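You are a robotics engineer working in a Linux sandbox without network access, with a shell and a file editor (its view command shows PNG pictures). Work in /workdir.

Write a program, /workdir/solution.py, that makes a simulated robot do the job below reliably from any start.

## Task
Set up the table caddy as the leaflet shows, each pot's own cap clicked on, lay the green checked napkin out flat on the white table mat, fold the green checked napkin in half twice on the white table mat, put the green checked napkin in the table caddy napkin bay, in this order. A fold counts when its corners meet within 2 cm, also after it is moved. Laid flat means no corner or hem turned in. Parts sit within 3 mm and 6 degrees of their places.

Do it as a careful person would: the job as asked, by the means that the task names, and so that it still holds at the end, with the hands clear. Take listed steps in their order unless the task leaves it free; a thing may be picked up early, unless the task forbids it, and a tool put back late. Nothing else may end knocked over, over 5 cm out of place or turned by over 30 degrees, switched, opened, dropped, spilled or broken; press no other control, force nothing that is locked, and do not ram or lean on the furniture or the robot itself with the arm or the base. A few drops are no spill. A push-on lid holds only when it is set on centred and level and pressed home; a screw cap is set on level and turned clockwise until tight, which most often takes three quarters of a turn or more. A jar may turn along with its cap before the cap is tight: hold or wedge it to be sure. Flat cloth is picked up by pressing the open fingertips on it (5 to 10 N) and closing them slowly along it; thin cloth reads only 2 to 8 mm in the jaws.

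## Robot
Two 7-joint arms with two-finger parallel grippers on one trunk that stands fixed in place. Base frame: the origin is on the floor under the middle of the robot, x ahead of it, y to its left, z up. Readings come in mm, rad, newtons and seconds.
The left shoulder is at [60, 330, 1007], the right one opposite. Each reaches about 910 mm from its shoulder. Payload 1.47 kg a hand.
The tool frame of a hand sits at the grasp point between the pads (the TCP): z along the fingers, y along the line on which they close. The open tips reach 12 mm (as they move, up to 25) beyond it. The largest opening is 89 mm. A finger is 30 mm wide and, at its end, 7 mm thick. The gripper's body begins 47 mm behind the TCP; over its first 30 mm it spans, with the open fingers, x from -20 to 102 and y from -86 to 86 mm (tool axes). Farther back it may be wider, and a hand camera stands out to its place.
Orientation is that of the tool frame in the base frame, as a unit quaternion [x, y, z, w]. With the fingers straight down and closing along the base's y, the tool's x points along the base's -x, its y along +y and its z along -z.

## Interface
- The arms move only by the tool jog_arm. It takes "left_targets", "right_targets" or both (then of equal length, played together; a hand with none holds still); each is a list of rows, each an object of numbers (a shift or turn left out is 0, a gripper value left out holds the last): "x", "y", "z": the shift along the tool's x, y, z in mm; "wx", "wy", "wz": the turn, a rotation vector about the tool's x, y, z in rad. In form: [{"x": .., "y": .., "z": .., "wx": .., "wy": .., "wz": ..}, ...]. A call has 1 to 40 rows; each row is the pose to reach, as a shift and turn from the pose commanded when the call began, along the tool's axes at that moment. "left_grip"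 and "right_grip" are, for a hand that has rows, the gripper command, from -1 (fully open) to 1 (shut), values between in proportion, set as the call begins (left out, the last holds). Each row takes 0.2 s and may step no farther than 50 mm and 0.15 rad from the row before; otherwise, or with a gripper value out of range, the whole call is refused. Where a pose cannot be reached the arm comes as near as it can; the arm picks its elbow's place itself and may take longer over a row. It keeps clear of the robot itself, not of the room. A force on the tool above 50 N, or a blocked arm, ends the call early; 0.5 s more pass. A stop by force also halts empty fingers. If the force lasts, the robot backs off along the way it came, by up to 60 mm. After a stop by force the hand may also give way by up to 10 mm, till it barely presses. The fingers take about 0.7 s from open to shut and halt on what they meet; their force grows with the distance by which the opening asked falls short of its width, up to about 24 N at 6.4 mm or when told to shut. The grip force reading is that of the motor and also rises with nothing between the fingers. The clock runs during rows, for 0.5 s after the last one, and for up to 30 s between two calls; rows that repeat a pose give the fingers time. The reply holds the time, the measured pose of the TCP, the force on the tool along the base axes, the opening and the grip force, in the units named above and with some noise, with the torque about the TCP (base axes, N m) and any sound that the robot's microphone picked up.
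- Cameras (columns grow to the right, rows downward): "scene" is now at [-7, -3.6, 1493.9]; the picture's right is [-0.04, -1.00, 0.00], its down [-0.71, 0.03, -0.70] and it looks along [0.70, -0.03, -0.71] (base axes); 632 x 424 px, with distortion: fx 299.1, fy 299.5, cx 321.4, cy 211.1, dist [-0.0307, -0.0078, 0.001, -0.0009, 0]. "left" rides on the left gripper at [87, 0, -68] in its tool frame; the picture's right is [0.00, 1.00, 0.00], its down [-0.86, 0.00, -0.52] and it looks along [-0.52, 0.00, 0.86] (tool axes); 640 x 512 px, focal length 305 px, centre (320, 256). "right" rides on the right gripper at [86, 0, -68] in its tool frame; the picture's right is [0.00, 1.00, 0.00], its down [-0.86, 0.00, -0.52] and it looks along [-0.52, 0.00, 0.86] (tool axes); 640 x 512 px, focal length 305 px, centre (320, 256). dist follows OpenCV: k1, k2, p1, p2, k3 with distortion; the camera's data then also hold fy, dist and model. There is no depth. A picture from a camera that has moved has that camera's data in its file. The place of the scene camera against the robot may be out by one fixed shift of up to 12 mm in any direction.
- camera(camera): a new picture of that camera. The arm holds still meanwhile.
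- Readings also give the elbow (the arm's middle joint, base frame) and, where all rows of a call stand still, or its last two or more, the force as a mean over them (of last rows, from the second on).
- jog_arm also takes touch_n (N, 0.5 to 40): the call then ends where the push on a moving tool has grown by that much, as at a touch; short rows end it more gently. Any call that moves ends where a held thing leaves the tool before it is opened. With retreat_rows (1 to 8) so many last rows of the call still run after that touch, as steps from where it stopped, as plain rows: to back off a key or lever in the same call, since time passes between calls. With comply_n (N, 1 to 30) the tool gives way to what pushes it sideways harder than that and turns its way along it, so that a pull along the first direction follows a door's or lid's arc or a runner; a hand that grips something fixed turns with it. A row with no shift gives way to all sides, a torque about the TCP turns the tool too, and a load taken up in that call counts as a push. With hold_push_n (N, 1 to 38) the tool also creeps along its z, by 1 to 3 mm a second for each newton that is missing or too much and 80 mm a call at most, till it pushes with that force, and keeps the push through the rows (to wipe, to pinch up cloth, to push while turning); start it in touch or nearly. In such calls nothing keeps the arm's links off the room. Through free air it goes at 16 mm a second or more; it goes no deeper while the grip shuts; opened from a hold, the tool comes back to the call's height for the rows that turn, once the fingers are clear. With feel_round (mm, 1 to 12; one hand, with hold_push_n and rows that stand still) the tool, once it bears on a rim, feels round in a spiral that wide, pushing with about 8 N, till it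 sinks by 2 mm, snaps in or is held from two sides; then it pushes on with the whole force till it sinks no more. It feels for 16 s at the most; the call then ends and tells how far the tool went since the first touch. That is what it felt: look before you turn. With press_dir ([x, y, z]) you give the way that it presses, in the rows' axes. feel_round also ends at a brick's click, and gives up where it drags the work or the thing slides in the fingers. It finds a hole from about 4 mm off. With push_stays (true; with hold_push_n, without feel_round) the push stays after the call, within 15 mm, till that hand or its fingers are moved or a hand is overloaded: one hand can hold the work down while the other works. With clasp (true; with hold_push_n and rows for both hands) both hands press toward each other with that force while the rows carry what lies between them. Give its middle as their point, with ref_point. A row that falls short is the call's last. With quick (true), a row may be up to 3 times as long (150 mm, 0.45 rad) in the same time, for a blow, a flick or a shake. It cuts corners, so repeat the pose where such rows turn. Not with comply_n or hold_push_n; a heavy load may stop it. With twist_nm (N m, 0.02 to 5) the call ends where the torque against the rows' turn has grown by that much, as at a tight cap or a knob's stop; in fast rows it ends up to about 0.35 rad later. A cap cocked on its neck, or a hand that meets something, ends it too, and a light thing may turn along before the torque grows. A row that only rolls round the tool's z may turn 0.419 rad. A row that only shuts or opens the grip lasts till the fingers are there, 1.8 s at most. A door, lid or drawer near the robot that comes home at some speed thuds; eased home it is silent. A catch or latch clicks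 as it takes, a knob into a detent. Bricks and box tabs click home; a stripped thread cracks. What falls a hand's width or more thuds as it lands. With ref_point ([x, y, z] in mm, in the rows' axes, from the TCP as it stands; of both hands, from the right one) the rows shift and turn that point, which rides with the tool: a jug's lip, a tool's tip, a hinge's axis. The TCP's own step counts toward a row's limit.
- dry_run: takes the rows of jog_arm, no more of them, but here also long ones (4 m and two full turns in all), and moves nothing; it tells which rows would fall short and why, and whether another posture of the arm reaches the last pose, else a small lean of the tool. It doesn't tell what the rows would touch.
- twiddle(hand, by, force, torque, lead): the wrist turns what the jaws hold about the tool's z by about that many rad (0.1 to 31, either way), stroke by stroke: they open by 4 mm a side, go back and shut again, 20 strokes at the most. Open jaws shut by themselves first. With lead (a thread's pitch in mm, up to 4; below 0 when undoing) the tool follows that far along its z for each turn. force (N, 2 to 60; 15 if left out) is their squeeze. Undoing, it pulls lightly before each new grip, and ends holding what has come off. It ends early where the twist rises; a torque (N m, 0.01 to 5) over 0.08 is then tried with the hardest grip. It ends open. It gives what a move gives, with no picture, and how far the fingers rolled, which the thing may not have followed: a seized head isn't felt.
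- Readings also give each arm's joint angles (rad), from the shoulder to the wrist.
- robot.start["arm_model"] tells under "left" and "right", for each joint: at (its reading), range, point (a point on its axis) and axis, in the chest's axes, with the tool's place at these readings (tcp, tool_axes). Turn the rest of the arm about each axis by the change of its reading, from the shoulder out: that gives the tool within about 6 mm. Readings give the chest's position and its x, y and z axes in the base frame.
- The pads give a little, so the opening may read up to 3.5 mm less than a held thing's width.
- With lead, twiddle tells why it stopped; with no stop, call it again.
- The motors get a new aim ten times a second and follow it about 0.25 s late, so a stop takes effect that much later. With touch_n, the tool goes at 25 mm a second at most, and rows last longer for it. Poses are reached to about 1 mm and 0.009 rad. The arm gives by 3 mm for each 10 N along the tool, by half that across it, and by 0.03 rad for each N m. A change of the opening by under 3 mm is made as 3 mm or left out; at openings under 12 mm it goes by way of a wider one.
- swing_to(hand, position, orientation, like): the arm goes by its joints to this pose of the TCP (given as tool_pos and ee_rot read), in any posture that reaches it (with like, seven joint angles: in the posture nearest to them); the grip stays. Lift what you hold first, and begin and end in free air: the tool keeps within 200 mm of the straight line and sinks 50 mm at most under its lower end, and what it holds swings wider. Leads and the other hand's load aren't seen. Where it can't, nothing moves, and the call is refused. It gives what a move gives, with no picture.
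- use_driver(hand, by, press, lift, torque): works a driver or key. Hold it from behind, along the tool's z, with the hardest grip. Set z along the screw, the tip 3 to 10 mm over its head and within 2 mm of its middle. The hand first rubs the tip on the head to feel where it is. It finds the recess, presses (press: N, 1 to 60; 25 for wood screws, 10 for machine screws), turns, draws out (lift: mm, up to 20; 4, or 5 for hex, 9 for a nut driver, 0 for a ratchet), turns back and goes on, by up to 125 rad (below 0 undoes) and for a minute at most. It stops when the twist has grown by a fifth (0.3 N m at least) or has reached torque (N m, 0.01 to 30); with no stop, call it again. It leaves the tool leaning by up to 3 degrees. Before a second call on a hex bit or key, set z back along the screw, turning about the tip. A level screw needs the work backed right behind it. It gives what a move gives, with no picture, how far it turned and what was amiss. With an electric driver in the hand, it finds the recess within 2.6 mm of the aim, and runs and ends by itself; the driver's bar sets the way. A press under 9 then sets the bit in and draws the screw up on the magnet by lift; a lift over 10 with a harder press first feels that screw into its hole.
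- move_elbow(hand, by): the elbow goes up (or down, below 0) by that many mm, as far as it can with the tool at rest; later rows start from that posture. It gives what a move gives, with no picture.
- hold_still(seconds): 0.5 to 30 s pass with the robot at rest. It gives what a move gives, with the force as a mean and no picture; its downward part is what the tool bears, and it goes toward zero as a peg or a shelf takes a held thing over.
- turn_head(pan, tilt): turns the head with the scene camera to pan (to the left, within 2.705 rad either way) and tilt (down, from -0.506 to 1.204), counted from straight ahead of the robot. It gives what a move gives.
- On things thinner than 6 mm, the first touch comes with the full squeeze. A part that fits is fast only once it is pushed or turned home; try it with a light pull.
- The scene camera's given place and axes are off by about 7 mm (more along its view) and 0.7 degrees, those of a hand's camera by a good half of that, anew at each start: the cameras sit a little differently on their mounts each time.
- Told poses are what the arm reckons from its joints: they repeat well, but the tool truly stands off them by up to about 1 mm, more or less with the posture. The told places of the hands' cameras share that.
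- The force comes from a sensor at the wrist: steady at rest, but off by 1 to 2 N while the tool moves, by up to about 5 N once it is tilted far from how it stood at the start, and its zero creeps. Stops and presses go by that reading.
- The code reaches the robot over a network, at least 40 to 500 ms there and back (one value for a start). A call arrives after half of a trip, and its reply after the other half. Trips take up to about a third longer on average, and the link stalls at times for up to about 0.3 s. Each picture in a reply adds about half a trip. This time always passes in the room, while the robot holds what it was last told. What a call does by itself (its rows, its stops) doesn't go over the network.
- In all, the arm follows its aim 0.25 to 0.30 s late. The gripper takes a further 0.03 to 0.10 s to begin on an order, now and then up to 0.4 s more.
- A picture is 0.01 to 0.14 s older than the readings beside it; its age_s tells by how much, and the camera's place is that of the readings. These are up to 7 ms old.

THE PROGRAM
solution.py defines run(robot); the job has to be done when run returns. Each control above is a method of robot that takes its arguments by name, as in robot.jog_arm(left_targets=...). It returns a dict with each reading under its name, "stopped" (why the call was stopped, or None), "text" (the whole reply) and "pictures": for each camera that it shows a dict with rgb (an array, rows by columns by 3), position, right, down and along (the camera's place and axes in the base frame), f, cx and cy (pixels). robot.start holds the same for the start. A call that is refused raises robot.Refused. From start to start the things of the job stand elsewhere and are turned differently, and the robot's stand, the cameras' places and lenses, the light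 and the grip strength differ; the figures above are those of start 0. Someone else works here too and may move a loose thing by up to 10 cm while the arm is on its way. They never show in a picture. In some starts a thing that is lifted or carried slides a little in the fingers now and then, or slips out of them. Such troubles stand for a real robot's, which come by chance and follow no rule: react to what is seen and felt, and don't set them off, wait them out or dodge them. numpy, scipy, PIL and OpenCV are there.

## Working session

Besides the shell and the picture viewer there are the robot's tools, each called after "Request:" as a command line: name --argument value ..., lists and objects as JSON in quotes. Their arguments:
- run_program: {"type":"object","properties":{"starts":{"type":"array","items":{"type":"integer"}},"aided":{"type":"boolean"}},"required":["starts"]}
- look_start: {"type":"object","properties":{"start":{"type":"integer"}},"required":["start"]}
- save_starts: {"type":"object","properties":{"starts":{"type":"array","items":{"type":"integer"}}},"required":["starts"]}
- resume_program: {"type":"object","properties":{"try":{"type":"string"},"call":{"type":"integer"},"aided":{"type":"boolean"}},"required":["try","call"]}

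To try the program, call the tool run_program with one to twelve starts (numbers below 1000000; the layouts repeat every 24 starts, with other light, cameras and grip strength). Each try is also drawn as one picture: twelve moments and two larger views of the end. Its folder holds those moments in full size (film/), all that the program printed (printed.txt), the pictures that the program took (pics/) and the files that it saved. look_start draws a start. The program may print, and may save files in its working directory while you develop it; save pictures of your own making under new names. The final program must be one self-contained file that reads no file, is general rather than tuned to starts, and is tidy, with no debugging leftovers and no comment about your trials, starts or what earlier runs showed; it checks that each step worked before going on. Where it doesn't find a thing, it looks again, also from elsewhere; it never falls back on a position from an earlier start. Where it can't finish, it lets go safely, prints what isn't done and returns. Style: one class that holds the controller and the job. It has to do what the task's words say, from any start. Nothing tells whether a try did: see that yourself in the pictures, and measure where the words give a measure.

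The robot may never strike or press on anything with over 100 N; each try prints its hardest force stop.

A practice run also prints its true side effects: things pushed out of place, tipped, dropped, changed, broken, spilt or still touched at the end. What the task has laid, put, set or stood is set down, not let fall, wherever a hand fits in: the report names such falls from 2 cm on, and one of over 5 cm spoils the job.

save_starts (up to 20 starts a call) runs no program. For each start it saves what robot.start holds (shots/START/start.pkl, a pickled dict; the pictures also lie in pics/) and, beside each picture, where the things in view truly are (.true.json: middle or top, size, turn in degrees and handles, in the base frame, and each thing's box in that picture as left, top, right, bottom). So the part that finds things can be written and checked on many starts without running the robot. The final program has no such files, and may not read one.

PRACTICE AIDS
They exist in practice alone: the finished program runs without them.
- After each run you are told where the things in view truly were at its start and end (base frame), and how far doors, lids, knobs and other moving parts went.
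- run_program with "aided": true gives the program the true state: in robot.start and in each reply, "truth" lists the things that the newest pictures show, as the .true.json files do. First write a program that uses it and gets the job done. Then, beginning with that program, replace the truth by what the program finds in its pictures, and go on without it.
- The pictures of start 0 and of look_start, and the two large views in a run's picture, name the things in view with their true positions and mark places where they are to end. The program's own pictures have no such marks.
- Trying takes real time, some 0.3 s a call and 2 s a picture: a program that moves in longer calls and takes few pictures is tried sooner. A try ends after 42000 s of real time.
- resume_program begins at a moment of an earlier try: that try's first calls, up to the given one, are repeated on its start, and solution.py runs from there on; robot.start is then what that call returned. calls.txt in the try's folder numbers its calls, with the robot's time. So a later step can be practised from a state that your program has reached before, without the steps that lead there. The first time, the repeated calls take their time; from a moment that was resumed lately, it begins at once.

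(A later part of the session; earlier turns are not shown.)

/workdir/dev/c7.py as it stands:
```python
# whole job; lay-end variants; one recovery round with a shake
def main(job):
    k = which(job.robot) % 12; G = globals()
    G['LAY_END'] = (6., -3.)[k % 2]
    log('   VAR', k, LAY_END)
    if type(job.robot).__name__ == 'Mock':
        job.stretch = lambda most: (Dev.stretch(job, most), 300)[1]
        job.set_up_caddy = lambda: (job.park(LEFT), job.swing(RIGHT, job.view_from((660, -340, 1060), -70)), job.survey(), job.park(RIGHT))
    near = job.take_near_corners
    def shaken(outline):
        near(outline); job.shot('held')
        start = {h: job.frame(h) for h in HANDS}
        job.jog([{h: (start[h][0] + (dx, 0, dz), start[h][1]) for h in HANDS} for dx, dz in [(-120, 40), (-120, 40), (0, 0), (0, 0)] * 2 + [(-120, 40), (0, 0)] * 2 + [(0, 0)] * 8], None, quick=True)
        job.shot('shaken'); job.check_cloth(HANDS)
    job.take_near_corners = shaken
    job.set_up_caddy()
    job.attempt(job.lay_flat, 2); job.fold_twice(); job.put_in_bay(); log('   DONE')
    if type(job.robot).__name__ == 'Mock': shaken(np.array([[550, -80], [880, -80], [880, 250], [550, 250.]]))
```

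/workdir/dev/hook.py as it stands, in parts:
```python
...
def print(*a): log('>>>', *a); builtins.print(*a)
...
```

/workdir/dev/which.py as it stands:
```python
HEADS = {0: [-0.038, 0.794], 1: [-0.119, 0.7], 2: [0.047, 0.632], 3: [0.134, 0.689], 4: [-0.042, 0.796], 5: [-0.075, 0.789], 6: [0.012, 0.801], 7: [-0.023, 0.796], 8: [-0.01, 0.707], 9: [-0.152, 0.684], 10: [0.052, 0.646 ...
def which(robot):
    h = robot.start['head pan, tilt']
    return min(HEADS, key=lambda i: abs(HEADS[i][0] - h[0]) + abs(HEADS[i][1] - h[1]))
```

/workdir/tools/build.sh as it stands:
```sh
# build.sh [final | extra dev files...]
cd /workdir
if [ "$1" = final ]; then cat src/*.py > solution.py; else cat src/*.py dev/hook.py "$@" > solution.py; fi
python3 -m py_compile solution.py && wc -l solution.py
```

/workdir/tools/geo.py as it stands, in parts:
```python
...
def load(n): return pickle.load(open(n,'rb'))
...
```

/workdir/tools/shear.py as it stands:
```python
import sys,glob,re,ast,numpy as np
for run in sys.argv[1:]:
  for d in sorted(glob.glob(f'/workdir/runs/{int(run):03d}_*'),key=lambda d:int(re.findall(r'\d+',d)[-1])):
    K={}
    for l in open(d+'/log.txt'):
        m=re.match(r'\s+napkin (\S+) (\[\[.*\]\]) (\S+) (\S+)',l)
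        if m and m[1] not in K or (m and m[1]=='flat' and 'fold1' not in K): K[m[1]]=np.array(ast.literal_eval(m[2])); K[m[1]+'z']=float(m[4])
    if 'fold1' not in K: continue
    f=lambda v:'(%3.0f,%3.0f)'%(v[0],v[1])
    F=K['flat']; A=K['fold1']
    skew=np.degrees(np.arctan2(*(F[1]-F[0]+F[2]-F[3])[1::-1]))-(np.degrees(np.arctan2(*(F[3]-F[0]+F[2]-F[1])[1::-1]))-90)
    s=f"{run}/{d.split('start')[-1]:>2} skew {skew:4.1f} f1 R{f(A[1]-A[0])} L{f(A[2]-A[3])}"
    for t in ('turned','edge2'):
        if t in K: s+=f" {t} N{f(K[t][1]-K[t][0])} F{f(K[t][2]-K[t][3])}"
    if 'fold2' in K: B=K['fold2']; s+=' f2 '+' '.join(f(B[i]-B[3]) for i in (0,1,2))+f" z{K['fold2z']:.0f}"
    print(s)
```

```bash
cd /workdir && ls runs/028_start22 | tr '\n' ' ' | cut -c1-900; python3 tools/story.py 28 22 | cut -c1-300; sed -i 's/    job.attempt(job.lay_flat, 2); job.fold_twice(); job.put_in_bay(); log(.   DONE.)/    job.attempt(job.lay_flat, 2)\n    if type(job.robot).__name__ == "Mock": return shaken(np.array([[550, -80], [880, -80], [880, 250], [550, 250.]]))\n    job.fold_twice(); job.put_in_bay(); log("   DONE")/; $d' dev/c7.py; sed -i 's/^    job.take_near_corners = shaken/    job.take_near_corners = shaken\n    if type(job.robot).__name__ == "Mock": job.shot = lambda *a: None; job.jog0 = job.jog; job.jog = lambda r, g, **o: None if o.get("quick") else job.jog0(r, g, **o)/' dev/c7.py; tail -6 dev/c7.py; bash tools/build.sh dev/which.py dev/c7.py && R=runs/028_start22 && python3 tools/mock.py 22 $R/p0[123]_*.pkl $R/p2[2-9]_*.pkl $R/p3[0-4]_*.pkl | tail -5
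```

```text
calls.txt film film.png log.txt p01_survey.pkl p02_survey.pkl p03_survey.pkl p04_pick_part.pkl p05_seat_part.pkl p06_put_pot.pkl p07_pick_part.pkl p08_seat_part.pkl p09_put_pot.pkl p10_pick_part.pkl p11_seat_part.pkl p12_put_pot.pkl p13_pick_part.pkl p14_seat_part.pkl p15_put_cap.pkl p16_pick_part.pkl p17_seat_part.pkl p18_put_cap.pkl p19_pick_part.pkl p20_seat_part.pkl p21_put_cap.pkl p22_look_down.pkl p23_look_down.pkl p24_kite.pkl p25_mid.pkl p26_laid.pkl p27_flat.pkl p28_fold1.pkl p29_turned.pkl p30_edge2.pkl p31_fold2.pkl p32_edge.pkl p33_put_in_bay.pkl p34_end.pkl p35_look_down.pkl p36_look_down.pkl p37_look_down.pkl p38_look_down.pkl p39_look_down.pkl p40_look_down.pkl p41_kite.pkl p42_kite.pkl p43_mid.pkl p44_laid.pkl p45_look_down.pkl p46_look_down.pkl p47_kite.pkl p48_mid.pkl p49_kite.pkl p50_mid.pkl p51_kite.pkl p52_kite.pkl p53_kite.pkl p54_kite.pkl p55_kite.pkl p56_look_down
22 
   ROUND k394 s304 laid26=85 flat27=327 fold128=9 fold231=9 end34=11 DONE 
   ROUND k237 k404 s298 laid44=76 [SHAPE #267] k369 s266 [NEIGH #302] k370 s267 [NEIGH #326] k373 k222 k286 k294 k290 [NOOPEN #389] k280 k279 k277 k291 k306 k338 s272 laid64=72 [SHAPE #491]
    job.take_near_corners = shaken
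    if type(job.robot).__name__ == "Mock": job.shot = lambda *a: None; job.jog0 = job.jog; job.jog = lambda r, g, **o: None if o.get("quick") else job.jog0(r, g, **o)
    job.set_up_caddy()
    job.attempt(job.lay_flat, 2)
    if type(job.robot).__name__ == "Mock": return shaken(np.array([[550, -80], [880, -80], [880, 250], [550, 250.]]))
    job.fold_twice(); job.put_in_bay(); log("   DONE")
1354 solution.py
ok 57 calls 95.9 s /tmp/tmpdirzm3_3 warn []
```

Request:
run_program --starts '[60,61,62,63,64,65,66,67,68,69,70,71]' --aided true

```text
start 60: the program ran to its end; ended at 410 s after 201 calls; force stops 0; side effects: none; picture: runs/031_start60/film.png
truly, at the start (base frame, mm): wooden table caddy middle [705.0, -260.0, 756.0], turned -93.0 degrees; salt cellar middle [605.0, -418.0, 778.0], turned 180.0 degrees; pepper pot middle [675.0, -418.0, 778.0], turned 180.0 degrees; toothpick pot middle [745.0, -418.0, 778.0], turned 180.0 degrees; white pot cap middle [675.0, -488.0, 755.0], turned 180.0 degrees; red pot cap middle [745.0, -488.0, 755.0], turned 180.0 degrees; green pot cap middle [605.0, -488.0, 755.0], turned 180.0 degrees; green checked napkin middle [688.0, 350.0, 759.0], its own corners [[692.0, 364.0, 741.0], [604.0, 409.0, 741.0], [657.0, 300.0, 741.0], [834.0, 322.0, 741.0]], 25% lying open; white table mat top [735.0, 79.0, 740.0], turned -90.0 degrees; table caddy napkin bay top [738.0, -261.0, 746.0], turned -93.0 degrees
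truly, at the end (base frame, mm): wooden table caddy middle [706.0, -259.0, 756.0], turned -93.0 degrees; salt cellar middle [609.0, -189.0, 776.0], turned -94.0 degrees; pepper pot middle [606.0, -255.0, 776.0], turned -93.0 degrees; toothpick pot middle [603.0, -321.0, 776.0], turned -93.0 degrees; white pot cap middle [609.0, -189.0, 804.0], turned -92.0 degrees; red pot cap middle [606.0, -255.0, 804.0], turned -92.0 degrees; green pot cap middle [603.0, -321.0, 804.0], turned -96.0 degrees; green checked napkin middle [643.0, 53.0, 745.0], its own corners [[734.0, -15.0, 741.0], [729.0, 20.0, 741.0], [717.0, -19.0, 741.0], [703.0, -33.0, 741.0]], 28% lying open; white table mat top [735.0, 79.0, 740.0], turned -90.0 degrees; table caddy napkin bay top [739.0, -261.0, 746.0], turned -93.0 degrees
Trouble: the folded napkin's corners do not meet
CRASH eet")
RuntimeError: the folded napkin's corners do not meet

start 61: the program ran to its end; ended at 486 s after 199 calls; force stops 0; side effects: none; picture: runs/031_start61/film.png
truly, at the start (base frame, mm): wooden table caddy middle [696.0, -250.0, 756.0], turned -89.0 degrees; salt cellar middle [596.0, -407.0, 778.0], turned 175.0 degrees; pepper pot middle [666.0, -413.0, 778.0], turned 175.0 degrees; toothpick pot middle [735.0, -420.0, 778.0], turned 175.0 degrees; white pot cap middle [659.0, -483.0, 755.0], turned 175.0 degrees; red pot cap middle [729.0, -490.0, 755.0], turned 175.0 degrees; green pot cap middle [589.0, -477.0, 755.0], turned 175.0 degrees; green checked napkin middle [688.0, 350.0, 759.0], its own corners [[692.0, 364.0, 741.0], [604.0, 409.0, 741.0], [657.0, 300.0, 741.0], [834.0, 322.0, 741.0]], 25% lying open; white table mat top [735.0, 79.0, 740.0], turned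 -90.0 degrees; table caddy napkin bay top [729.0, -249.0, 746.0], turned -89.0 degrees; little grey board middle [662.0, -448.0, 744.0], turned -95.0 degrees
truly, at the end (base frame, mm): wooden table caddy middle [696.0, -249.0, 756.0], turned -89.0 degrees; salt cellar middle [595.0, -186.0, 776.0], turned -89.0 degrees; pepper pot middle [596.0, -252.0, 776.0], turned -89.0 degrees; toothpick pot middle [599.0, -318.0, 776.0], turned -93.0 degrees; white pot cap middle [595.0, -186.0, 804.0], turned -88.0 degrees; red pot cap middle [596.0, -252.0, 804.0], turned -89.0 degrees; green pot cap middle [599.0, -318.0, 804.0], turned -90.0 degrees; green checked napkin middle [726.0, -248.0, 748.0], its own corners [[642.0, -179.0, 747.0], [644.0, -174.0, 747.0], [648.0, -170.0, 751.0], [648.0, -173.0, 752.0]], 26% lying open; white table mat top [735.0, 79.0, 740.0], turned -90.0 degrees; table caddy napkin bay top [729.0, -249.0, 746.0], turned -89.0 degrees; little grey board middle [663.0, -447.0, 744.0], turned -95.0 degrees

start 62: the program ran to its end; ended at 148 s after 70 calls; force stops 0; side effects: none; picture: runs/031_start62/film.png
truly, at the start (base frame, mm): wooden table caddy middle [698.0, -219.0, 756.0], turned -84.0 degrees; salt cellar middle [610.0, -417.0, 778.0], turned -180.0 degrees; pepper pot middle [680.0, -417.0, 778.0], turned -180.0 degrees; toothpick pot middle [750.0, -416.0, 778.0], turned -180.0 degrees; white pot cap middle [681.0, -487.0, 755.0], turned -180.0 degrees; red pot cap middle [751.0, -486.0, 755.0], turned -180.0 degrees; green pot cap middle [611.0, -487.0, 755.0], turned -180.0 degrees; green checked napkin middle [688.0, 350.0, 759.0], its own corners [[692.0, 364.0, 741.0], [604.0,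 409.0, 741.0], [657.0, 300.0, 741.0], [834.0, 322.0, 741.0]], 25% lying open; white table mat top [735.0, 79.0, 740.0], turned -90.0 degrees; table caddy napkin bay top [731.0, -216.0, 746.0], turned -84.0 degrees
truly, at the end (base frame, mm): wooden table caddy middle [698.0, -219.0, 756.0], turned -84.0 degrees; salt cellar middle [592.0, -163.0, 776.0], turned -85.0 degrees; pepper pot middle [673.0, -359.0, 771.0], turned -175.0 degrees; toothpick pot middle [750.0, -416.0, 778.0], turned -180.0 degrees; white pot cap middle [681.0, -487.0, 755.0], turned -180.0 degrees; red pot cap middle [751.0, -486.0, 755.0], turned -180.0 degrees; green pot cap middle [611.0, -487.0, 755.0], turned -180.0 degrees; green checked napkin middle [688.0, 350.0, 759.0], its own corners [[692.0, 364.0, 741.0], [604.0, 409.0, 741.0], [657.0, 300.0, 741.0], [834.0, 322.0, 741.0]], 25% lying open; white table mat top [735.0, 79.0, 740.0], turned -90.0 degrees; table caddy napkin bay top [731.0, -215.0, 746.0], turned -84.0 degrees; little grey board middle [680.0, -452.0, 744.0], turned -90.0 degrees; table caddy leaflet middle [1045.0, -135.0, 873.0], turned -80.0 degrees
Trouble: a move was stopped: stopped in row 5 (right hand): the held thing left the tool; the commanded pose is now the measured one
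Trouble: the red pot is not where it was seen
Trouble: the red pot is not where it was seen
Trouble: the red pot is not where it was seen
Trouble: the red pot is not where it was seen
CRASH     raise RuntimeError('giving up')
RuntimeError: giving up

start 63: the program ran to its end; ended at 301 s after 153 calls; force stops 0; side effects: none; picture: runs/031_start63/film.png
truly, at the start (base frame, mm): wooden table caddy middle [704.0, -222.0, 756.0], turned -96.0 degrees; salt cellar middle [587.0, -405.0, 778.0], turned 167.0 degrees; pepper pot middle [655.0, -421.0, 778.0], turned 167.0 degrees; toothpick pot middle [723.0, -437.0, 778.0], turned 167.0 degrees; white pot cap middle [639.0, -489.0, 755.0], turned 167.0 degrees; red pot cap middle [707.0, -505.0, 755.0], turned 167.0 degrees; green pot cap middle [571.0, -473.0, 755.0], turned 167.0 degrees; green checked napkin middle [688.0, 350.0, 759.0], its own corners [[692.0, 364.0, 741.0], [604.0, 409.0, 741.0], [657.0, 300.0, 741.0], [834.0, 322.0, 741.0]], 25% lying open; white table mat top [735.0, 79.0, 740.0], turned -90.0 degrees; table caddy napkin bay top [737.0, -226.0, 746.0], turned -96.0 degrees
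truly, at the end (base frame, mm): wooden table caddy middle [704.0, -222.0, 756.0], turned -96.0 degrees; salt cellar middle [612.0, -146.0, 776.0], turned -96.0 degrees; pepper pot middle [605.0, -211.0, 776.0], turned -97.0 degrees; toothpick pot middle [598.0, -277.0, 776.0], turned -96.0 degrees; white pot cap middle [612.0, -146.0, 804.0], turned -96.0 degrees; red pot cap middle [605.0, -211.0, 804.0], turned -96.0 degrees; green pot cap middle [598.0, -277.0, 804.0], turned -97.0 degrees; green checked napkin middle [665.0, 98.0, 741.0], its own corners [[741.0, -65.0, 741.0], [741.0, -70.0, 749.0], [743.0, 264.0, 741.0], [740.0, 266.0, 741.0]], 51% lying open; white table mat top [735.0, 79.0, 740.0], turned -90.0 degrees; table caddy napkin bay top [737.0, -226.0, 746.0], turned -96.0 degrees
CRASH eet")
RuntimeError: the folded napkin's corners do not meet

start 64: the program ran to its end; ended at 401 s after 201 calls; force stops 0; side effects: none; picture: runs/031_start64/film.png
truly, at the start (base frame, mm): wooden table caddy middle [732.0, -216.0, 756.0], turned -102.0 degrees; salt cellar middle [637.0, -404.0, 778.0], turned 163.0 degrees; pepper pot middle [704.0, -425.0, 778.0], turned 163.0 degrees; toothpick pot middle [771.0, -446.0, 778.0], turned 163.0 degrees; white pot cap middle [683.0, -492.0, 755.0], turned 163.0 degrees; red pot cap middle [750.0, -513.0, 755.0], turned 163.0 degrees; green pot cap middle [616.0, -471.0, 755.0], turned 163.0 degrees; green checked napkin middle [688.0, 350.0, 759.0], its own corners [[692.0, 364.0, 741.0], [604.0, 409.0, 741.0], [657.0, 300.0, 741.0], [834.0, 322.0, 741.0]], 25% lying open; white table mat top [735.0, 79.0, 740.0], turned -90.0 degrees; table caddy napkin bay top [764.0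, -223.0, 746.0], turned -102.0 degrees
truly, at the end (base frame, mm): wooden table caddy middle [732.0, -216.0, 756.0], turned -102.0 degrees; salt cellar middle [647.0, -132.0, 776.0], turned -104.0 degrees; pepper pot middle [634.0, -196.0, 776.0], turned -102.0 degrees; toothpick pot middle [621.0, -260.0, 776.0], turned -103.0 degrees; white pot cap middle [647.0, -132.0, 804.0], turned -105.0 degrees; red pot cap middle [634.0, -196.0, 804.0], turned -102.0 degrees; green pot cap middle [621.0, -260.0, 804.0], turned -103.0 degrees; green checked napkin middle [762.0, -224.0, 748.0], its own corners [[697.0, -137.0, 747.0], [696.0, -132.0, 747.0], [704.0, -130.0, 748.0], [705.0, -132.0, 749.0]], 27% lying open; white table mat top [735.0, 79.0, 740.0], turned -90.0 degrees; table caddy napkin bay top [764.0, -223.0, 746.0], turned -102.0 degrees; little grey board middle [697.0, -458.0, 744.0], turned -108.0 degrees

start 65: the program ran to its end; ended at 400 s after 201 calls; force stops 0; side effects: none; picture: runs/031_start65/film.png
truly, at the start (base frame, mm): wooden table caddy middle [688.0, -218.0, 756.0], turned -104.0 degrees; salt cellar middle [608.0, -417.0, 778.0], turned 177.0 degrees; pepper pot middle [677.0, -420.0, 778.0], turned 177.0 degrees; toothpick pot middle [747.0, -423.0, 778.0], turned 177.0 degrees; white pot cap middle [674.0, -490.0, 755.0], turned 177.0 degrees; red pot cap middle [744.0, -493.0, 755.0], turned 177.0 degrees; green pot cap middle [604.0, -487.0, 755.0], turned 177.0 degrees; green checked napkin middle [688.0, 350.0, 759.0], its own corners [[692.0, 364.0, 741.0], [604.0, 409.0, 741.0], [657.0, 300.0, 741.0], [834.0, 322.0, 741.0]], 25% lying open; white table mat top [735.0, 79.0, 740.0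], turned -90.0 degrees; table caddy napkin bay top [720.0, -226.0, 746.0], turned -104.0 degrees
truly, at the end (base frame, mm): wooden table caddy middle [689.0, -218.0, 756.0], turned -104.0 degrees; salt cellar middle [608.0, -129.0, 776.0], turned -105.0 degrees; pepper pot middle [592.0, -193.0, 776.0], turned -104.0 degrees; toothpick pot middle [576.0, -257.0, 776.0], turned -105.0 degrees; white pot cap middle [608.0, -129.0, 804.0], turned -105.0 degrees; red pot cap middle [592.0, -193.0, 804.0], turned -104.0 degrees; green pot cap middle [576.0, -257.0, 804.0], turned -107.0 degrees; green checked napkin middle [721.0, -226.0, 751.0], its own corners [[652.0, -137.0, 747.0], [653.0, -131.0, 747.0], [695.0, -134.0, 748.0], [696.0, -136.0, 749.0]], 25% lying open; white table mat top [735.0, 79.0, 740.0], turned -90.0 degrees; table caddy napkin bay top [721.0, -226.0, 746.0], turned -104.0 degrees; little grey board middle [677.0, -455.0, 744.0], turned -93.0 degrees; table caddy leaflet middle [1043.0, -135.0, 873.0], turned -71.0 degrees
CRASH eet")
RuntimeError: the folded napkin's corners do not meet

start 66: the program ran to its end; ended at 430 s after 207 calls; force stops 0; side effects: none; picture: runs/031_start66/film.png
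truly, at the start (base frame, mm): wooden table caddy middle [731.0, -244.0, 756.0], turned -91.0 degrees; salt cellar middle [619.0, -434.0, 778.0], turned -171.0 degrees; pepper pot middle [688.0, -423.0, 778.0], turned -171.0 degrees; toothpick pot middle [757.0, -413.0, 778.0], turned -171.0 degrees; white pot cap middle [699.0, -493.0, 755.0], turned -171.0 degrees; red pot cap middle [768.0, -482.0, 755.0], turned -171.0 degrees; green pot cap middle [629.0, -503.0, 755.0], turned -171.0 degrees; green checked napkin middle [688.0, 350.0, 759.0], its own corners [[692.0, 364.0, 741.0], [604.0, 409.0, 741.0], [657.0, 300.0, 741.0], [834.0, 322.0, 741.0]], 25% lying open; white table mat top [735.0, 79.0, 740.0], turned -90.0 degrees; table caddy napkin bay top [764.0, -244.0, 746.0], turned -91.0 degrees
truly, at the end (base frame, mm): wooden table caddy middle [729.0, -243.0, 756.0], turned -91.0 degrees; salt cellar middle [631.0, -175.0, 776.0], turned -93.0 degrees; pepper pot middle [629.0, -241.0, 776.0], turned -92.0 degrees; toothpick pot middle [627.0, -307.0, 776.0], turned -92.0 degrees; white pot cap middle [631.0, -175.0, 804.0], turned -90.0 degrees; red pot cap middle [629.0, -241.0, 804.0], turned -91.0 degrees; green pot cap middle [627.0, -307.0, 804.0], turned -91.0 degrees; green checked napkin middle [760.0, -243.0, 749.0], its own corners [[675.0, -171.0, 747.0], [681.0, -165.0, 747.0], [687.0, -159.0, 747.0], [688.0, -160.0, 748.0]], 27% lying open; white table mat top [735.0, 79.0, 740.0], turned -90.0 degrees; table caddy napkin bay top [762.0, -244.0, 746.0], turned -91.0 degrees; little grey board middle [694.0, -459.0, 744.0], turned -81.0 degrees

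start 67: the program ran to its end; ended at 299 s after 119 calls; force stops 0; side effects: none; picture: runs/031_start67/film.png
truly, at the start (base frame, mm): wooden table caddy middle [696.0, -234.0, 756.0], turned -105.0 degrees; salt cellar middle [605.0, -418.0, 778.0], turned 180.0 degrees; pepper pot middle [675.0, -418.0, 778.0], turned 180.0 degrees; toothpick pot middle [745.0, -418.0, 778.0], turned 180.0 degrees; white pot cap middle [675.0, -488.0, 755.0], turned 180.0 degrees; red pot cap middle [745.0, -488.0, 755.0], turned 180.0 degrees; green pot cap middle [605.0, -488.0, 755.0], turned 180.0 degrees; green checked napkin middle [688.0, 350.0, 759.0], its own corners [[692.0, 364.0, 741.0], [604.0, 409.0, 741.0], [657.0, 300.0, 741.0], [834.0, 322.0, 741.0]], 25% lying open; white table mat top [735.0, 79.0, 740.0], turned -90.0 degrees; table caddy napkin bay top [727.0, -242.0, 746.0], turned -105.0 degrees
truly, at the end (base frame, mm): wooden table caddy middle [696.0, -233.0, 756.0], turned -105.0 degrees; salt cellar middle [545.0, -367.0, 758.0], turned 16.0 degrees; pepper pot middle [675.0, -418.0, 778.0], turned -180.0 degrees; toothpick pot middle [745.0, -418.0, 778.0], turned -180.0 degrees; white pot cap middle [675.0, -488.0, 755.0], turned -180.0 degrees; red pot cap middle [745.0, -488.0, 755.0], turned -180.0 degrees; green pot cap middle [605.0, -488.0, 755.0], turned -180.0 degrees; green checked napkin middle [688.0, 350.0, 759.0], its own corners [[692.0, 364.0, 741.0], [604.0, 409.0, 741.0], [657.0, 300.0, 741.0], [834.0, 322.0, 741.0]], 25% lying open; white table mat top [735.0, 79.0, 740.0], turned -90.0 degrees; table caddy napkin bay top [727.0, -242.0, 746.0], turned -105.0 degrees; table caddy leaflet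 middle [1048.0, -134.0, 873.0], turned -84.0 degrees
Trouble: a move was stopped: stopped in row 5 (right hand): the held thing left the tool; the commanded pose is now the measured one
Trouble: the white pot was not found
Trouble: the white pot was not found
Trouble: the white pot was not found
Trouble: the white pot was not found
CRASH     raise RuntimeError('giving up')
RuntimeError: giving up

start 68: the program ran to its end; ended at 433 s after 219 calls; force stops 0; side effects: none; picture: runs/031_start68/film.png
truly, at the start (base frame, mm): wooden table caddy middle [739.0, -227.0, 756.0], turned -99.0 degrees; salt cellar middle [605.0, -418.0, 778.0], turned 180.0 degrees; pepper pot middle [675.0, -418.0, 778.0], turned 180.0 degrees; toothpick pot middle [745.0, -418.0, 778.0], turned 180.0 degrees; white pot cap middle [675.0, -488.0, 755.0], turned 180.0 degrees; red pot cap middle [745.0, -488.0, 755.0], turned 180.0 degrees; green pot cap middle [605.0, -488.0, 755.0], turned 180.0 degrees; green checked napkin middle [688.0, 350.0, 759.0], its own corners [[692.0, 364.0, 741.0], [604.0, 409.0, 741.0], [657.0, 300.0, 741.0], [834.0, 322.0, 741.0]], 25% lying open; white table mat top [735.0, 79.0, 740.0], turned -90.0 degrees; table caddy napkin bay top [771.0, -232.0, 746.0], turned -99.0 degrees
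truly, at the end (base frame, mm): wooden table caddy middle [738.0, -227.0, 756.0], turned -99.0 degrees; salt cellar middle [650.0, -146.0, 776.0], turned -101.0 degrees; pepper pot middle [639.0, -211.0, 776.0], turned -101.0 degrees; toothpick pot middle [629.0, -276.0, 776.0], turned -100.0 degrees; white pot cap middle [650.0, -146.0, 804.0], turned -99.0 degrees; red pot cap middle [639.0, -211.0, 804.0], turned -99.0 degrees; green pot cap middle [629.0, -276.0, 804.0], turned -100.0 degrees; green checked napkin middle [769.0, -233.0, 748.0], its own corners [[700.0, -150.0, 747.0], [708.0, -138.0, 747.0], [705.0, -137.0, 748.0], [704.0, -147.0, 749.0]], 27% lying open; white table mat top [735.0, 79.0, 740.0], turned -90.0 degrees; table caddy napkin bay top [770.0, -232.0, 746.0], turned -99.0 degrees; little grey board middle [675.0, -451.0, 744.0], turned -89.0 degrees
Trouble: the folded napkin's corners do not meet

start 69: the program ran to its end; ended at 165 s after 82 calls; force stops 0; side effects: none; picture: runs/031_start69/film.png
truly, at the start (base frame, mm): wooden table caddy middle [723.0, -235.0, 756.0], turned -95.0 degrees; salt cellar middle [605.0, -418.0, 778.0], turned 180.0 degrees; pepper pot middle [675.0, -418.0, 778.0], turned 180.0 degrees; toothpick pot middle [745.0, -418.0, 778.0], turned 180.0 degrees; white pot cap middle [675.0, -488.0, 755.0], turned 180.0 degrees; red pot cap middle [745.0, -488.0, 755.0], turned 180.0 degrees; green pot cap middle [605.0, -488.0, 755.0], turned 180.0 degrees; green checked napkin middle [688.0, 350.0, 759.0], its own corners [[692.0, 364.0, 741.0], [604.0, 409.0, 741.0], [657.0, 300.0, 741.0], [834.0, 322.0, 741.0]], 25% lying open; white table mat top [735.0, 79.0,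 740.0], turned -90.0 degrees; table caddy napkin bay top [756.0, -237.0, 746.0], turned -95.0 degrees
truly, at the end (base frame, mm): wooden table caddy middle [723.0, -235.0, 756.0], turned -95.0 degrees; salt cellar middle [630.0, -161.0, 776.0], turned -95.0 degrees; pepper pot middle [624.0, -226.0, 776.0], turned -101.0 degrees; toothpick pot middle [710.0, -365.0, 773.0], turned -145.0 degrees; white pot cap middle [675.0, -488.0, 755.0], turned -180.0 degrees; red pot cap middle [745.0, -488.0, 755.0], turned -180.0 degrees; green pot cap middle [605.0, -488.0, 755.0], turned -180.0 degrees; green checked napkin middle [688.0, 350.0, 759.0], its own corners [[692.0, 364.0, 741.0], [604.0, 409.0, 741.0], [657.0, 300.0, 741.0], [834.0, 322.0, 741.0]], 25% lying open; white table mat top [735.0, 79.0, 740.0], turned -90.0 degrees; table caddy napkin bay top [756.0, -237.0, 746.0], turned -95.0 degrees; little grey board middle [675.0, -453.0, 744.0], turned -90.0 degrees; table caddy leaflet middle [1032.0, -123.0, 873.0], turned -104.0 degrees
Trouble: a move was stopped: stopped in row 7 (right hand): the held thing left the tool; the commanded pose is now the measured one
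Trouble: the green pot is not where it was seen
Trouble: the green pot is not where it was seen
Trouble: the green pot is not where it was seen
Trouble: the green pot is not where it was seen
CRASH     raise RuntimeError('giving up')
RuntimeError: giving up

start 70: the program ran to its end; ended at 412 s after 199 calls; force stops 0; side effects: none; picture: runs/031_start70/film.png
truly, at the start (base frame, mm): wooden table caddy middle [706.0, -224.0, 756.0], turned -92.0 degrees; salt cellar middle [605.0, -418.0, 778.0], turned 180.0 degrees; pepper pot middle [675.0, -418.0, 778.0], turned 180.0 degrees; toothpick pot middle [745.0, -418.0, 778.0], turned 180.0 degrees; white pot cap middle [675.0, -488.0, 755.0], turned 180.0 degrees; red pot cap middle [745.0, -488.0, 755.0], turned 180.0 degrees; green pot cap middle [605.0, -488.0, 755.0], turned 180.0 degrees; green checked napkin middle [688.0, 350.0, 759.0], its own corners [[692.0, 364.0, 741.0], [604.0, 409.0, 741.0], [657.0, 300.0, 741.0], [834.0, 322.0, 741.0]], 25% lying open; white table mat top [735.0, 79.0, 740.0], turned -90.0 degrees; table caddy napkin bay top [739.0, -225.0, 746.0], turned -92.0 degrees
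truly, at the end (base frame, mm): wooden table caddy middle [706.0, -224.0, 756.0], turned -92.0 degrees; salt cellar middle [609.0, -155.0, 776.0], turned -93.0 degrees; pepper pot middle [607.0, -221.0, 776.0], turned -93.0 degrees; toothpick pot middle [605.0, -286.0, 776.0], turned -92.0 degrees; white pot cap middle [609.0, -155.0, 804.0], turned -92.0 degrees; red pot cap middle [607.0, -221.0, 804.0], turned -93.0 degrees; green pot cap middle [605.0, -286.0, 804.0], turned -93.0 degrees; green checked napkin middle [737.0, -222.0, 749.0], its own corners [[652.0, -153.0, 747.0], [652.0, -152.0, 748.0], [655.0, -145.0, 748.0], [658.0, -147.0, 749.0]], 26% lying open; white table mat top [735.0, 79.0, 740.0], turned -90.0 degrees; table caddy napkin bay top [739.0, -225.0, 746.0], turned -92.0 degrees; little grey board middle [675.0, -453.0, 744.0], turned -90.0 degrees; table caddy leaflet middle [1018.0, -105.0, 873.0], turned -81.0 degrees

start 71: the program ran to its end; ended at 489 s after 205 calls; force stops 0; side effects: none; picture: runs/031_start71/film.png
truly, at the start (base frame, mm): wooden table caddy middle [719.0, -264.0, 756.0], turned -89.0 degrees; salt cellar middle [605.0, -418.0, 778.0], turned 180.0 degrees; pepper pot middle [675.0, -418.0, 778.0], turned 180.0 degrees; toothpick pot middle [745.0, -418.0, 778.0], turned 180.0 degrees; white pot cap middle [675.0, -488.0, 755.0], turned -180.0 degrees; red pot cap middle [745.0, -488.0, 755.0], turned -180.0 degrees; green pot cap middle [605.0, -488.0, 755.0], turned -180.0 degrees; green checked napkin middle [688.0, 351.0, 759.0], its own corners [[692.0, 364.0, 741.0], [603.0, 409.0, 741.0], [656.0, 300.0, 741.0], [834.0, 322.0, 741.0]], 25% lying open; white table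 mat top [735.0, 79.0, 740.0], turned -90.0 degrees; table caddy napkin bay top [752.0, -263.0, 746.0], turned -89.0 degrees; little grey board middle [675.0, -453.0, 744.0], turned -90.0 degrees
truly, at the end (base frame, mm): wooden table caddy middle [720.0, -264.0, 756.0], turned -89.0 degrees; salt cellar middle [618.0, -200.0, 776.0], turned -85.0 degrees; pepper pot middle [620.0, -266.0, 776.0], turned -89.0 degrees; toothpick pot middle [621.0, -332.0, 776.0], turned -84.0 degrees; white pot cap middle [618.0, -200.0, 804.0], turned -88.0 degrees; red pot cap middle [620.0, -266.0, 804.0], turned -88.0 degrees; green pot cap middle [621.0, -332.0, 804.0], turned -92.0 degrees; green checked napkin middle [748.0, -264.0, 748.0], its own corners [[670.0, -188.0, 747.0], [673.0, -176.0, 747.0], [684.0, -175.0, 751.0], [682.0, -177.0, 751.0]], 27% lying open; white table mat top [735.0, 79.0, 740.0], turned -90.0 degrees; table caddy napkin bay top [753.0, -263.0, 746.0], turned -89.0 degrees; little grey board middle [675.0, -453.0, 744.0], turned -90.0 degrees; table caddy leaflet middle [1045.0, -128.0, 873.0], turned -78.0 degrees
```

```bash
cd /workdir; python3 tools/story.py 31 | cut -c1-260; python3 tools/shear.py 31; grep -h -c SHORT runs/031_start*/log.txt | tr '\n' ' '
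```

```text
60 k403 s307 laid26=87 flat27=329 fold128=8 fold231=24 [MEET #182] fold232=24 fold234=59 DONE
61 k378 s302 laid26=85 flat27=328 fold128=6 fold231=7 end34=12 DONE
62 [SLIP #26 carry] [the red pot is not where it was seen #36 pick_part] [the red pot is not where it was seen #47 pick_part] [the red pot is not where it was seen #58 pick_part] [the red pot is not where it was seen #69 pick_part]
63 k401 s305 laid26=86 flat27=327 fold128=9 DONE
64 k411 s304 laid26=85 flat27=326 fold128=9 fold231=14 end34=10 DONE
65 k411 s306 laid26=85 flat27=324 fold128=9 fold231=22 end34=44 DONE
66 k391 s309 laid27=86 flat28=327 fold129=8 fold232=8 end35=17 DONE
67 [SLIP #14 carry] [LOST #40] [LOST #66] [LOST #92] [LOST #118]
68 k393 s309 laid26=85 flat27=326 fold128=6 fold231=20 [MEET #182] fold232=20 fold234=25 end37=14 DONE
69 [SLIP #38 carry] [the green pot is not where it was seen #48 pick_part] [the green pot is not where it was seen #59 pick_part] [the green pot is not where it was seen #70 pick_part] [the green pot is not where it was seen #81 pick_part]
70 k389 s306 laid26=84 flat27=324 fold128=7 fold231=7 end34=9 DONE
71 k367 s308 laid27=82 flat28=321 fold129=3 fold232=12 end35=20 DONE
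31/60 skew -1.5 f1 R(  3, -7) L(  2, -3) turned N( -9, -3) F( -4, -2) edge2 N( -9, -3) F( -3, -2) f2 (  4,  5) ( 20,  6) ( -3, -2) z759
31/61 skew -0.8 f1 R(  5, -2) L(  1,  3) turned N( -3, -3) F(  2, -2) edge2 N( -4, -3) F(  2, -2) f2 ( -1,  4) (  5,  0) (  2, -2) z757
31/63 skew -0.7 f1 R(  0, -5) L(  3, -2)
31/64 skew -1.5 f1 R(  5, -7) L(  2,  0) turned N( -8, -6) F(  0, -1) edge2 N( -8, -6) F( -1, -1) f2 ( -7,  3) (  6, -1) ( -1, -1) z753
31/65 skew -2.0 f1 R(  7, -5) L(  2, -5) turned N( -7, -4) F( -4, -1) edge2 N( -6, -4) F( -5, -1) f2 ( -8, -2) ( 14, -4) ( -4, -1) z758
31/66 skew -1.0 f1 R(  1, -3) L(  2,  0) turned N( -3, -1) F( -1, -2) edge2 N( -5, -1) F( -1, -1) f2 ( -5, -6) ( -1, -5) ( -1, -2) z756
31/68 skew -1.3 f1 R(  0, -6) L(  3, -3) turned N( -5,  0) F( -4, -3) edge2 N( -5, -1) F( -4, -3) f2 (  0, -2) ( 14,  6) ( -4, -3) z761
31/70 skew -0.7 f1 R(  2, -3) L(  2,  0) turned N( -6,  0) F(  0, -2) edge2 N( -6,  0) F(  0, -3) f2 ( -5,  3) (  0,  3) ( -1, -2) z758
31/71 skew -1.1 f1 R(  0, -3) L(  1, -3) turned N( -3,  1) F( -3, -1) edge2 N( -3,  0) F( -3, -1) f2 ( -4, -6) (  7, -2) ( -3, -1) z754
2 0 0 0 4 2 1 0 1 0 1 1 
```

```bash
cd /workdir && for s in 62 67 69; do echo == $s; grep -n -B7 -A16 "left the tool" runs/031_start$s/log.txt | cut -c1-200 | head -27; done
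```

```text
== 62
27-   confirm sunk pot white [ 591.8 -163.5  746. ] -> [ 591.9 -163.9  746. ] 0.44
28-#21 t=51 move<pick_part r[680,-416,847,1,0,0] w=57.7 Fz=-0.2 e=-353
29-   look p07_pick_part after #22
30-   confirm pot red [ 679.8 -416.3  748. ] -> [ 679.8 -416.4  748.3] 0.44
31-#23 t=53 move<pick_part r[679,-416,820,1,0,0] w=57.7 Fz=-0.2 e=-353
32-#24 t=56 shift<pick_part r[680,-417,775,1,0,0] w=57.7 Fz=0.1 e=-355
33-#25 t=58 shift<grip r[681,-417,776,1,0,0] w=36.0 Fz=0.0 e=-355
34:#26 t=60 move<carry r[655,-368,809,31,0,0] w=0.0 Fz=0.0 e=-349 ! stopped in row 5 (right hand): the held thing left the tool; the commanded pose is now the measured one
35:>>> Trouble: a move was stopped: stopped in row 5 (right hand): the held thing left the tool; the commanded pose is now the measured one
36-#27 t=61 shift<let_go l[680,390,900,0,0,0] w=58.0 Fz=-0.3 e=349 r[655,-368,809,31,0,0] w=58.0 Fz=0.0 e=-349
37-#28 t=62 shift<rise l[680,390,900,0,0,0] w=58.0 Fz=-0.3 e=349 r[655,-368,879,31,0,0] w=58.0 Fz=-0.9 e=-347
38-#29 t=63 swing<park l[680,390,900,0,0,0] w=58.0 Fz=-0.2 e=349
39-#30 t=67 move<survey r[651,-316,937,-70,11,-29] w=88.7 Fz=-0.3 e=-275
40-   look p08_survey after #31
41-#32 t=71 move<survey r[675,-458,922,0,22,0] w=88.7 Fz=0.0 e=-356
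42-   look p09_survey after #33
43-#34 t=74 move<survey r[689,-316,942,90,0,22] w=88.7 Fz=-0.2 e=-383
44-   look p10_survey after #35
45-   caddy (array([ 598.6, -229. ]), 5.696718041104447) {'wcap': array([ 680.4, -487.1]), 'rpot': array([ 672. , -356.5]), 'rcap': array([ 750.9, -485.9]), 'gpot': array([ 750.1, -415.9]), 'gcap': ar
46-#36 t=82 move<pick_part r[672,-357,847,1,0,0] w=58.0 Fz=-0.1 e=-329
47-   look p11_pick_part after #37
48-   confirm pot red [ 672.  -356.5  748. ] -> None 0.22
49->>> Trouble: the red pot is not where it was seen
50-#38 t=83 shift<let_go l[680,390,900,0,0,0] w=58.0 Fz=0.0 e=349 r[672,-357,848,1,0,0] w=58.0 Fz=0.0 e=-329
51-#39 t=85 shift<rise l[680,390,900,0,0,0] w=58.0 Fz=-0.4 e=349 r[672,-357,880,1,0,0] w=58.0 Fz=-0.1 e=-330
== 67
12-   caddy (array([ 599.4, -206. ]), -15.207755587022973) {'wpot': array([ 604.9, -417.3]), 'wcap': array([ 674.7, -488. ]), 'rpot': array([ 674.8, -417.3]), 'rcap': array([ 744.9, -487.4]), 'gpot': 
13-#9 t=27 move<pick_part r[605,-417,849,0,0,0] w=58.0 Fz=-0.2 e=-347
14-   look p04_pick_part after #10
15-   confirm pot white [ 604.9 -417.3  748. ] -> [ 605.3 -417.6  749. ] 0.39
16-#11 t=29 move<pick_part r[605,-418,820,0,0,0] w=58.0 Fz=-0.1 e=-348
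17-#12 t=32 shift<pick_part r[605,-417,775,0,0,0] w=58.0 Fz=0.0 e=-350
18-#13 t=34 shift<grip r[605,-417,775,0,0,0] w=36.0 Fz=0.0 e=-350
19:#14 t=35 move<carry r[605,-344,809,23,0,0] w=0.0 Fz=-0.2 e=-335 ! stopped in row 5 (right hand): the held thing left the tool; the commanded pose is now the measured one
20:>>> Trouble: a move was stopped: stopped in row 5 (right hand): the held thing left the tool; the commanded pose is now the measured one
21-#15 t=37 shift<let_go l[680,390,900,0,0,0] w=58.0 Fz=-0.2 e=349 r[606,-345,809,23,0,0] w=58.0 Fz=-0.1 e=-335
22-#16 t=38 shift<rise l[680,390,900,0,0,0] w=58.0 Fz=-0.1 e=349 r[605,-345,879,23,0,0] w=58.0 Fz=-0.6 e=-335
23-#17 t=39 swing<park l[680,390,900,0,0,0] w=58.0 Fz=0.1 e=349
24-#18 t=42 move<survey r[651,-315,937,-70,10,-29] w=88.8 Fz=1.3 e=-278
25-   look p05_survey after #19
26-#20 t=46 move<survey r[676,-461,921,0,22,0] w=88.8 Fz=0.2 e=-359
27-   look p06_survey after #21
28-#22 t=49 move<survey r[690,-315,943,90,0,22] w=88.8 Fz=-0.2 e=-386
29-   look p07_survey after #23
30-   caddy (array([ 599.3, -205.9]), -15.267527422381974) {'wcap': array([ 674.6, -488. ]), 'rpot': array([ 674.9, -417.4]), 'rcap': array([ 744.9, -487.6]), 'gpot': array([ 744.9, -417.6]), 'gcap': 
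31-#24 t=58 move<survey r[651,-405,937,-70,11,-29] w=88.8 Fz=1.3 e=-300
32-   look p08_survey after #25
33-#26 t=62 move<survey r[674,-550,923,0,22,0] w=88.8 Fz=0.1 e=-387
34-   look p09_survey after #27
35-#28 t=66 move<survey r[690,-404,941,90,0,22] w=88.8 Fz=-0.9 e=-418
36-   look p10_survey after #29
== 69
42-   confirm sunk pot red [ 623.6 -226.3  746. ] -> [ 624.2 -225.9  746. ] 0.47
43-#33 t=70 move<pick_part r[745,-418,849,0,2,0] w=57.8 Fz=-0.1 e=-359
44-   look p10_pick_part after #34
45-   confirm pot green [ 744.2 -418.2  748. ] -> [ 744.1 -418.3  748.2] 0.4
46-#35 t=73 move<pick_part r[745,-418,821,0,2,0] w=57.8 Fz=0.0 e=-359
47-#36 t=76 shift<pick_part r[744,-418,774,0,2,0] w=57.8 Fz=0.2 e=-360
48-#37 t=78 shift<grip r[744,-418,774,0,2,0] w=36.1 Fz=0.2 e=-360
49:#38 t=80 move<carry r[683,-374,809,41,1,1] w=0.0 Fz=0.4 e=-360 ! stopped in row 7 (right hand): the held thing left the tool; the commanded pose is now the measured one
50:>>> Trouble: a move was stopped: stopped in row 7 (right hand): the held thing left the tool; the commanded pose is now the measured one
51-#39 t=82 shift<let_go l[680,390,900,0,0,0] w=58.1 Fz=-0.3 e=349 r[682,-374,809,41,1,1] w=58.1 Fz=0.0 e=-360
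52-#40 t=83 shift<rise l[680,390,900,0,0,0] w=58.1 Fz=-0.2 e=348 r[682,-374,879,41,1,1] w=58.1 Fz=-0.7 e=-358
53-#41 t=84 swing<park l[680,390,900,0,0,0] w=58.1 Fz=-0.3 e=348
54-#42 t=88 move<survey r[650,-316,937,-70,11,-29] w=88.9 Fz=-0.1 e=-275
55-   look p11_survey after #43
56-#44 t=91 move<survey r[676,-460,922,0,22,0] w=88.9 Fz=0.0 e=-357
57-   look p12_survey after #45
58-#46 t=94 move<survey r[689,-315,941,90,0,22] w=88.9 Fz=0.3 e=-383
59-   look p13_survey after #47
60-   caddy (array([ 623.9, -227.5]), -5.710286055977136) {'wcap': array([ 673.8, -488.5]), 'rcap': array([ 744.4, -488. ]), 'gpot': array([ 709.4, -365.3]), 'gcap': array([ 603.8, -488.1])}
61-#48 t=101 move<pick_part r[710,-364,848,0,0,0] w=58.1 Fz=0.0 e=-331
62-   look p14_pick_part after #49
63-   confirm pot green [ 709.4 -365.3  748. ] -> None 0.2
64->>> Trouble: the green pot is not where it was seen
65-#50 t=103 shift<let_go l[680,390,900,0,0,0] w=58.1 Fz=-0.2 e=349 r[710,-364,848,0,0,0] w=58.1 Fz=0.0 e=-331
66-#51 t=104 shift<rise l[680,390,900,0,0,0] w=58.1 Fz=-0.2 e=348 r[709,-364,878,0,0,0] w=58.1 Fz=-0.2 e=-332
```

```bash
cd /workdir && python3 - <<'E'
import pickle,cv2,numpy as np
ims=[]
for s,fs in ((62,('p09_survey','p10_survey','p11_pick_part')),(67,('p05_survey','p06_survey','p07_survey')),(69,('p12_survey','p13_survey','p14_pick_part'))):
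    for f in fs:
        D=pickle.load(open(f'runs/031_start{s}/{f}.pkl','rb')); c=D['pic']['rgb'][:,:,::-1].copy()
        cv2.putText(c,f'{s} {f}',(4,16),0,0.55,(0,255,255),1); ims.append(c)
    for t in D['truth']:
        if 'pot' in t['name'] or 'cellar' in t['name']:
            if 'cap' not in t['name']: print(s,{k:v for k,v in t.items() if k!='box'})
cv2.imwrite('view/a.png',np.vstack([np.hstack(ims[i:i+3]) for i in range(0,9,3)]))
E
```

```text
62 {'name': 'salt cellar', 'centre': [592.0, -163.0, 776.0], 'size': [36.0, 36.0, 60.0], 'yaw': -85.0, 'tilt': 0, 'foot_top_z': [746.0, 806.0]}
62 {'name': 'pepper pot', 'centre': [673.0, -359.0, 771.0], 'size': [36.0, 36.0, 60.0], 'yaw': -175.0, 'tilt': 57, 'foot_top_z': [734.0, 807.0]}
62 {'name': 'toothpick pot', 'centre': [750.0, -416.0, 778.0], 'size': [36.0, 36.0, 60.0], 'yaw': -180.0, 'tilt': 0, 'foot_top_z': [748.0, 808.0]}
67 {'name': 'salt cellar', 'centre': [545.0, -367.0, 758.0], 'size': [36.0, 36.0, 60.0], 'yaw': 16.0, 'tilt': 90, 'foot_top_z': [738.0, 778.0]}
67 {'name': 'pepper pot', 'centre': [675.0, -418.0, 778.0], 'size': [36.0, 36.0, 60.0], 'yaw': -180.0, 'tilt': 0, 'foot_top_z': [748.0, 808.0]}
67 {'name': 'toothpick pot', 'centre': [745.0, -418.0, 778.0], 'size': [36.0, 36.0, 60.0], 'yaw': -180.0, 'tilt': 0, 'foot_top_z': [748.0, 808.0]}
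69 {'name': 'salt cellar', 'centre': [630.0, -161.0, 776.0], 'size': [36.0, 36.0, 60.0], 'yaw': -95.0, 'tilt': 0, 'foot_top_z': [746.0, 806.0]}
69 {'name': 'pepper pot', 'centre': [624.0, -226.0, 776.0], 'size': [36.0, 36.0, 60.0], 'yaw': -101.0, 'tilt': 0, 'foot_top_z': [746.0, 806.0]}
69 {'name': 'toothpick pot', 'centre': [710.0, -365.0, 773.0], 'size': [36.0, 36.0, 60.0], 'yaw': -145.0, 'tilt': 43, 'foot_top_z': [734.0, 813.0]}
```

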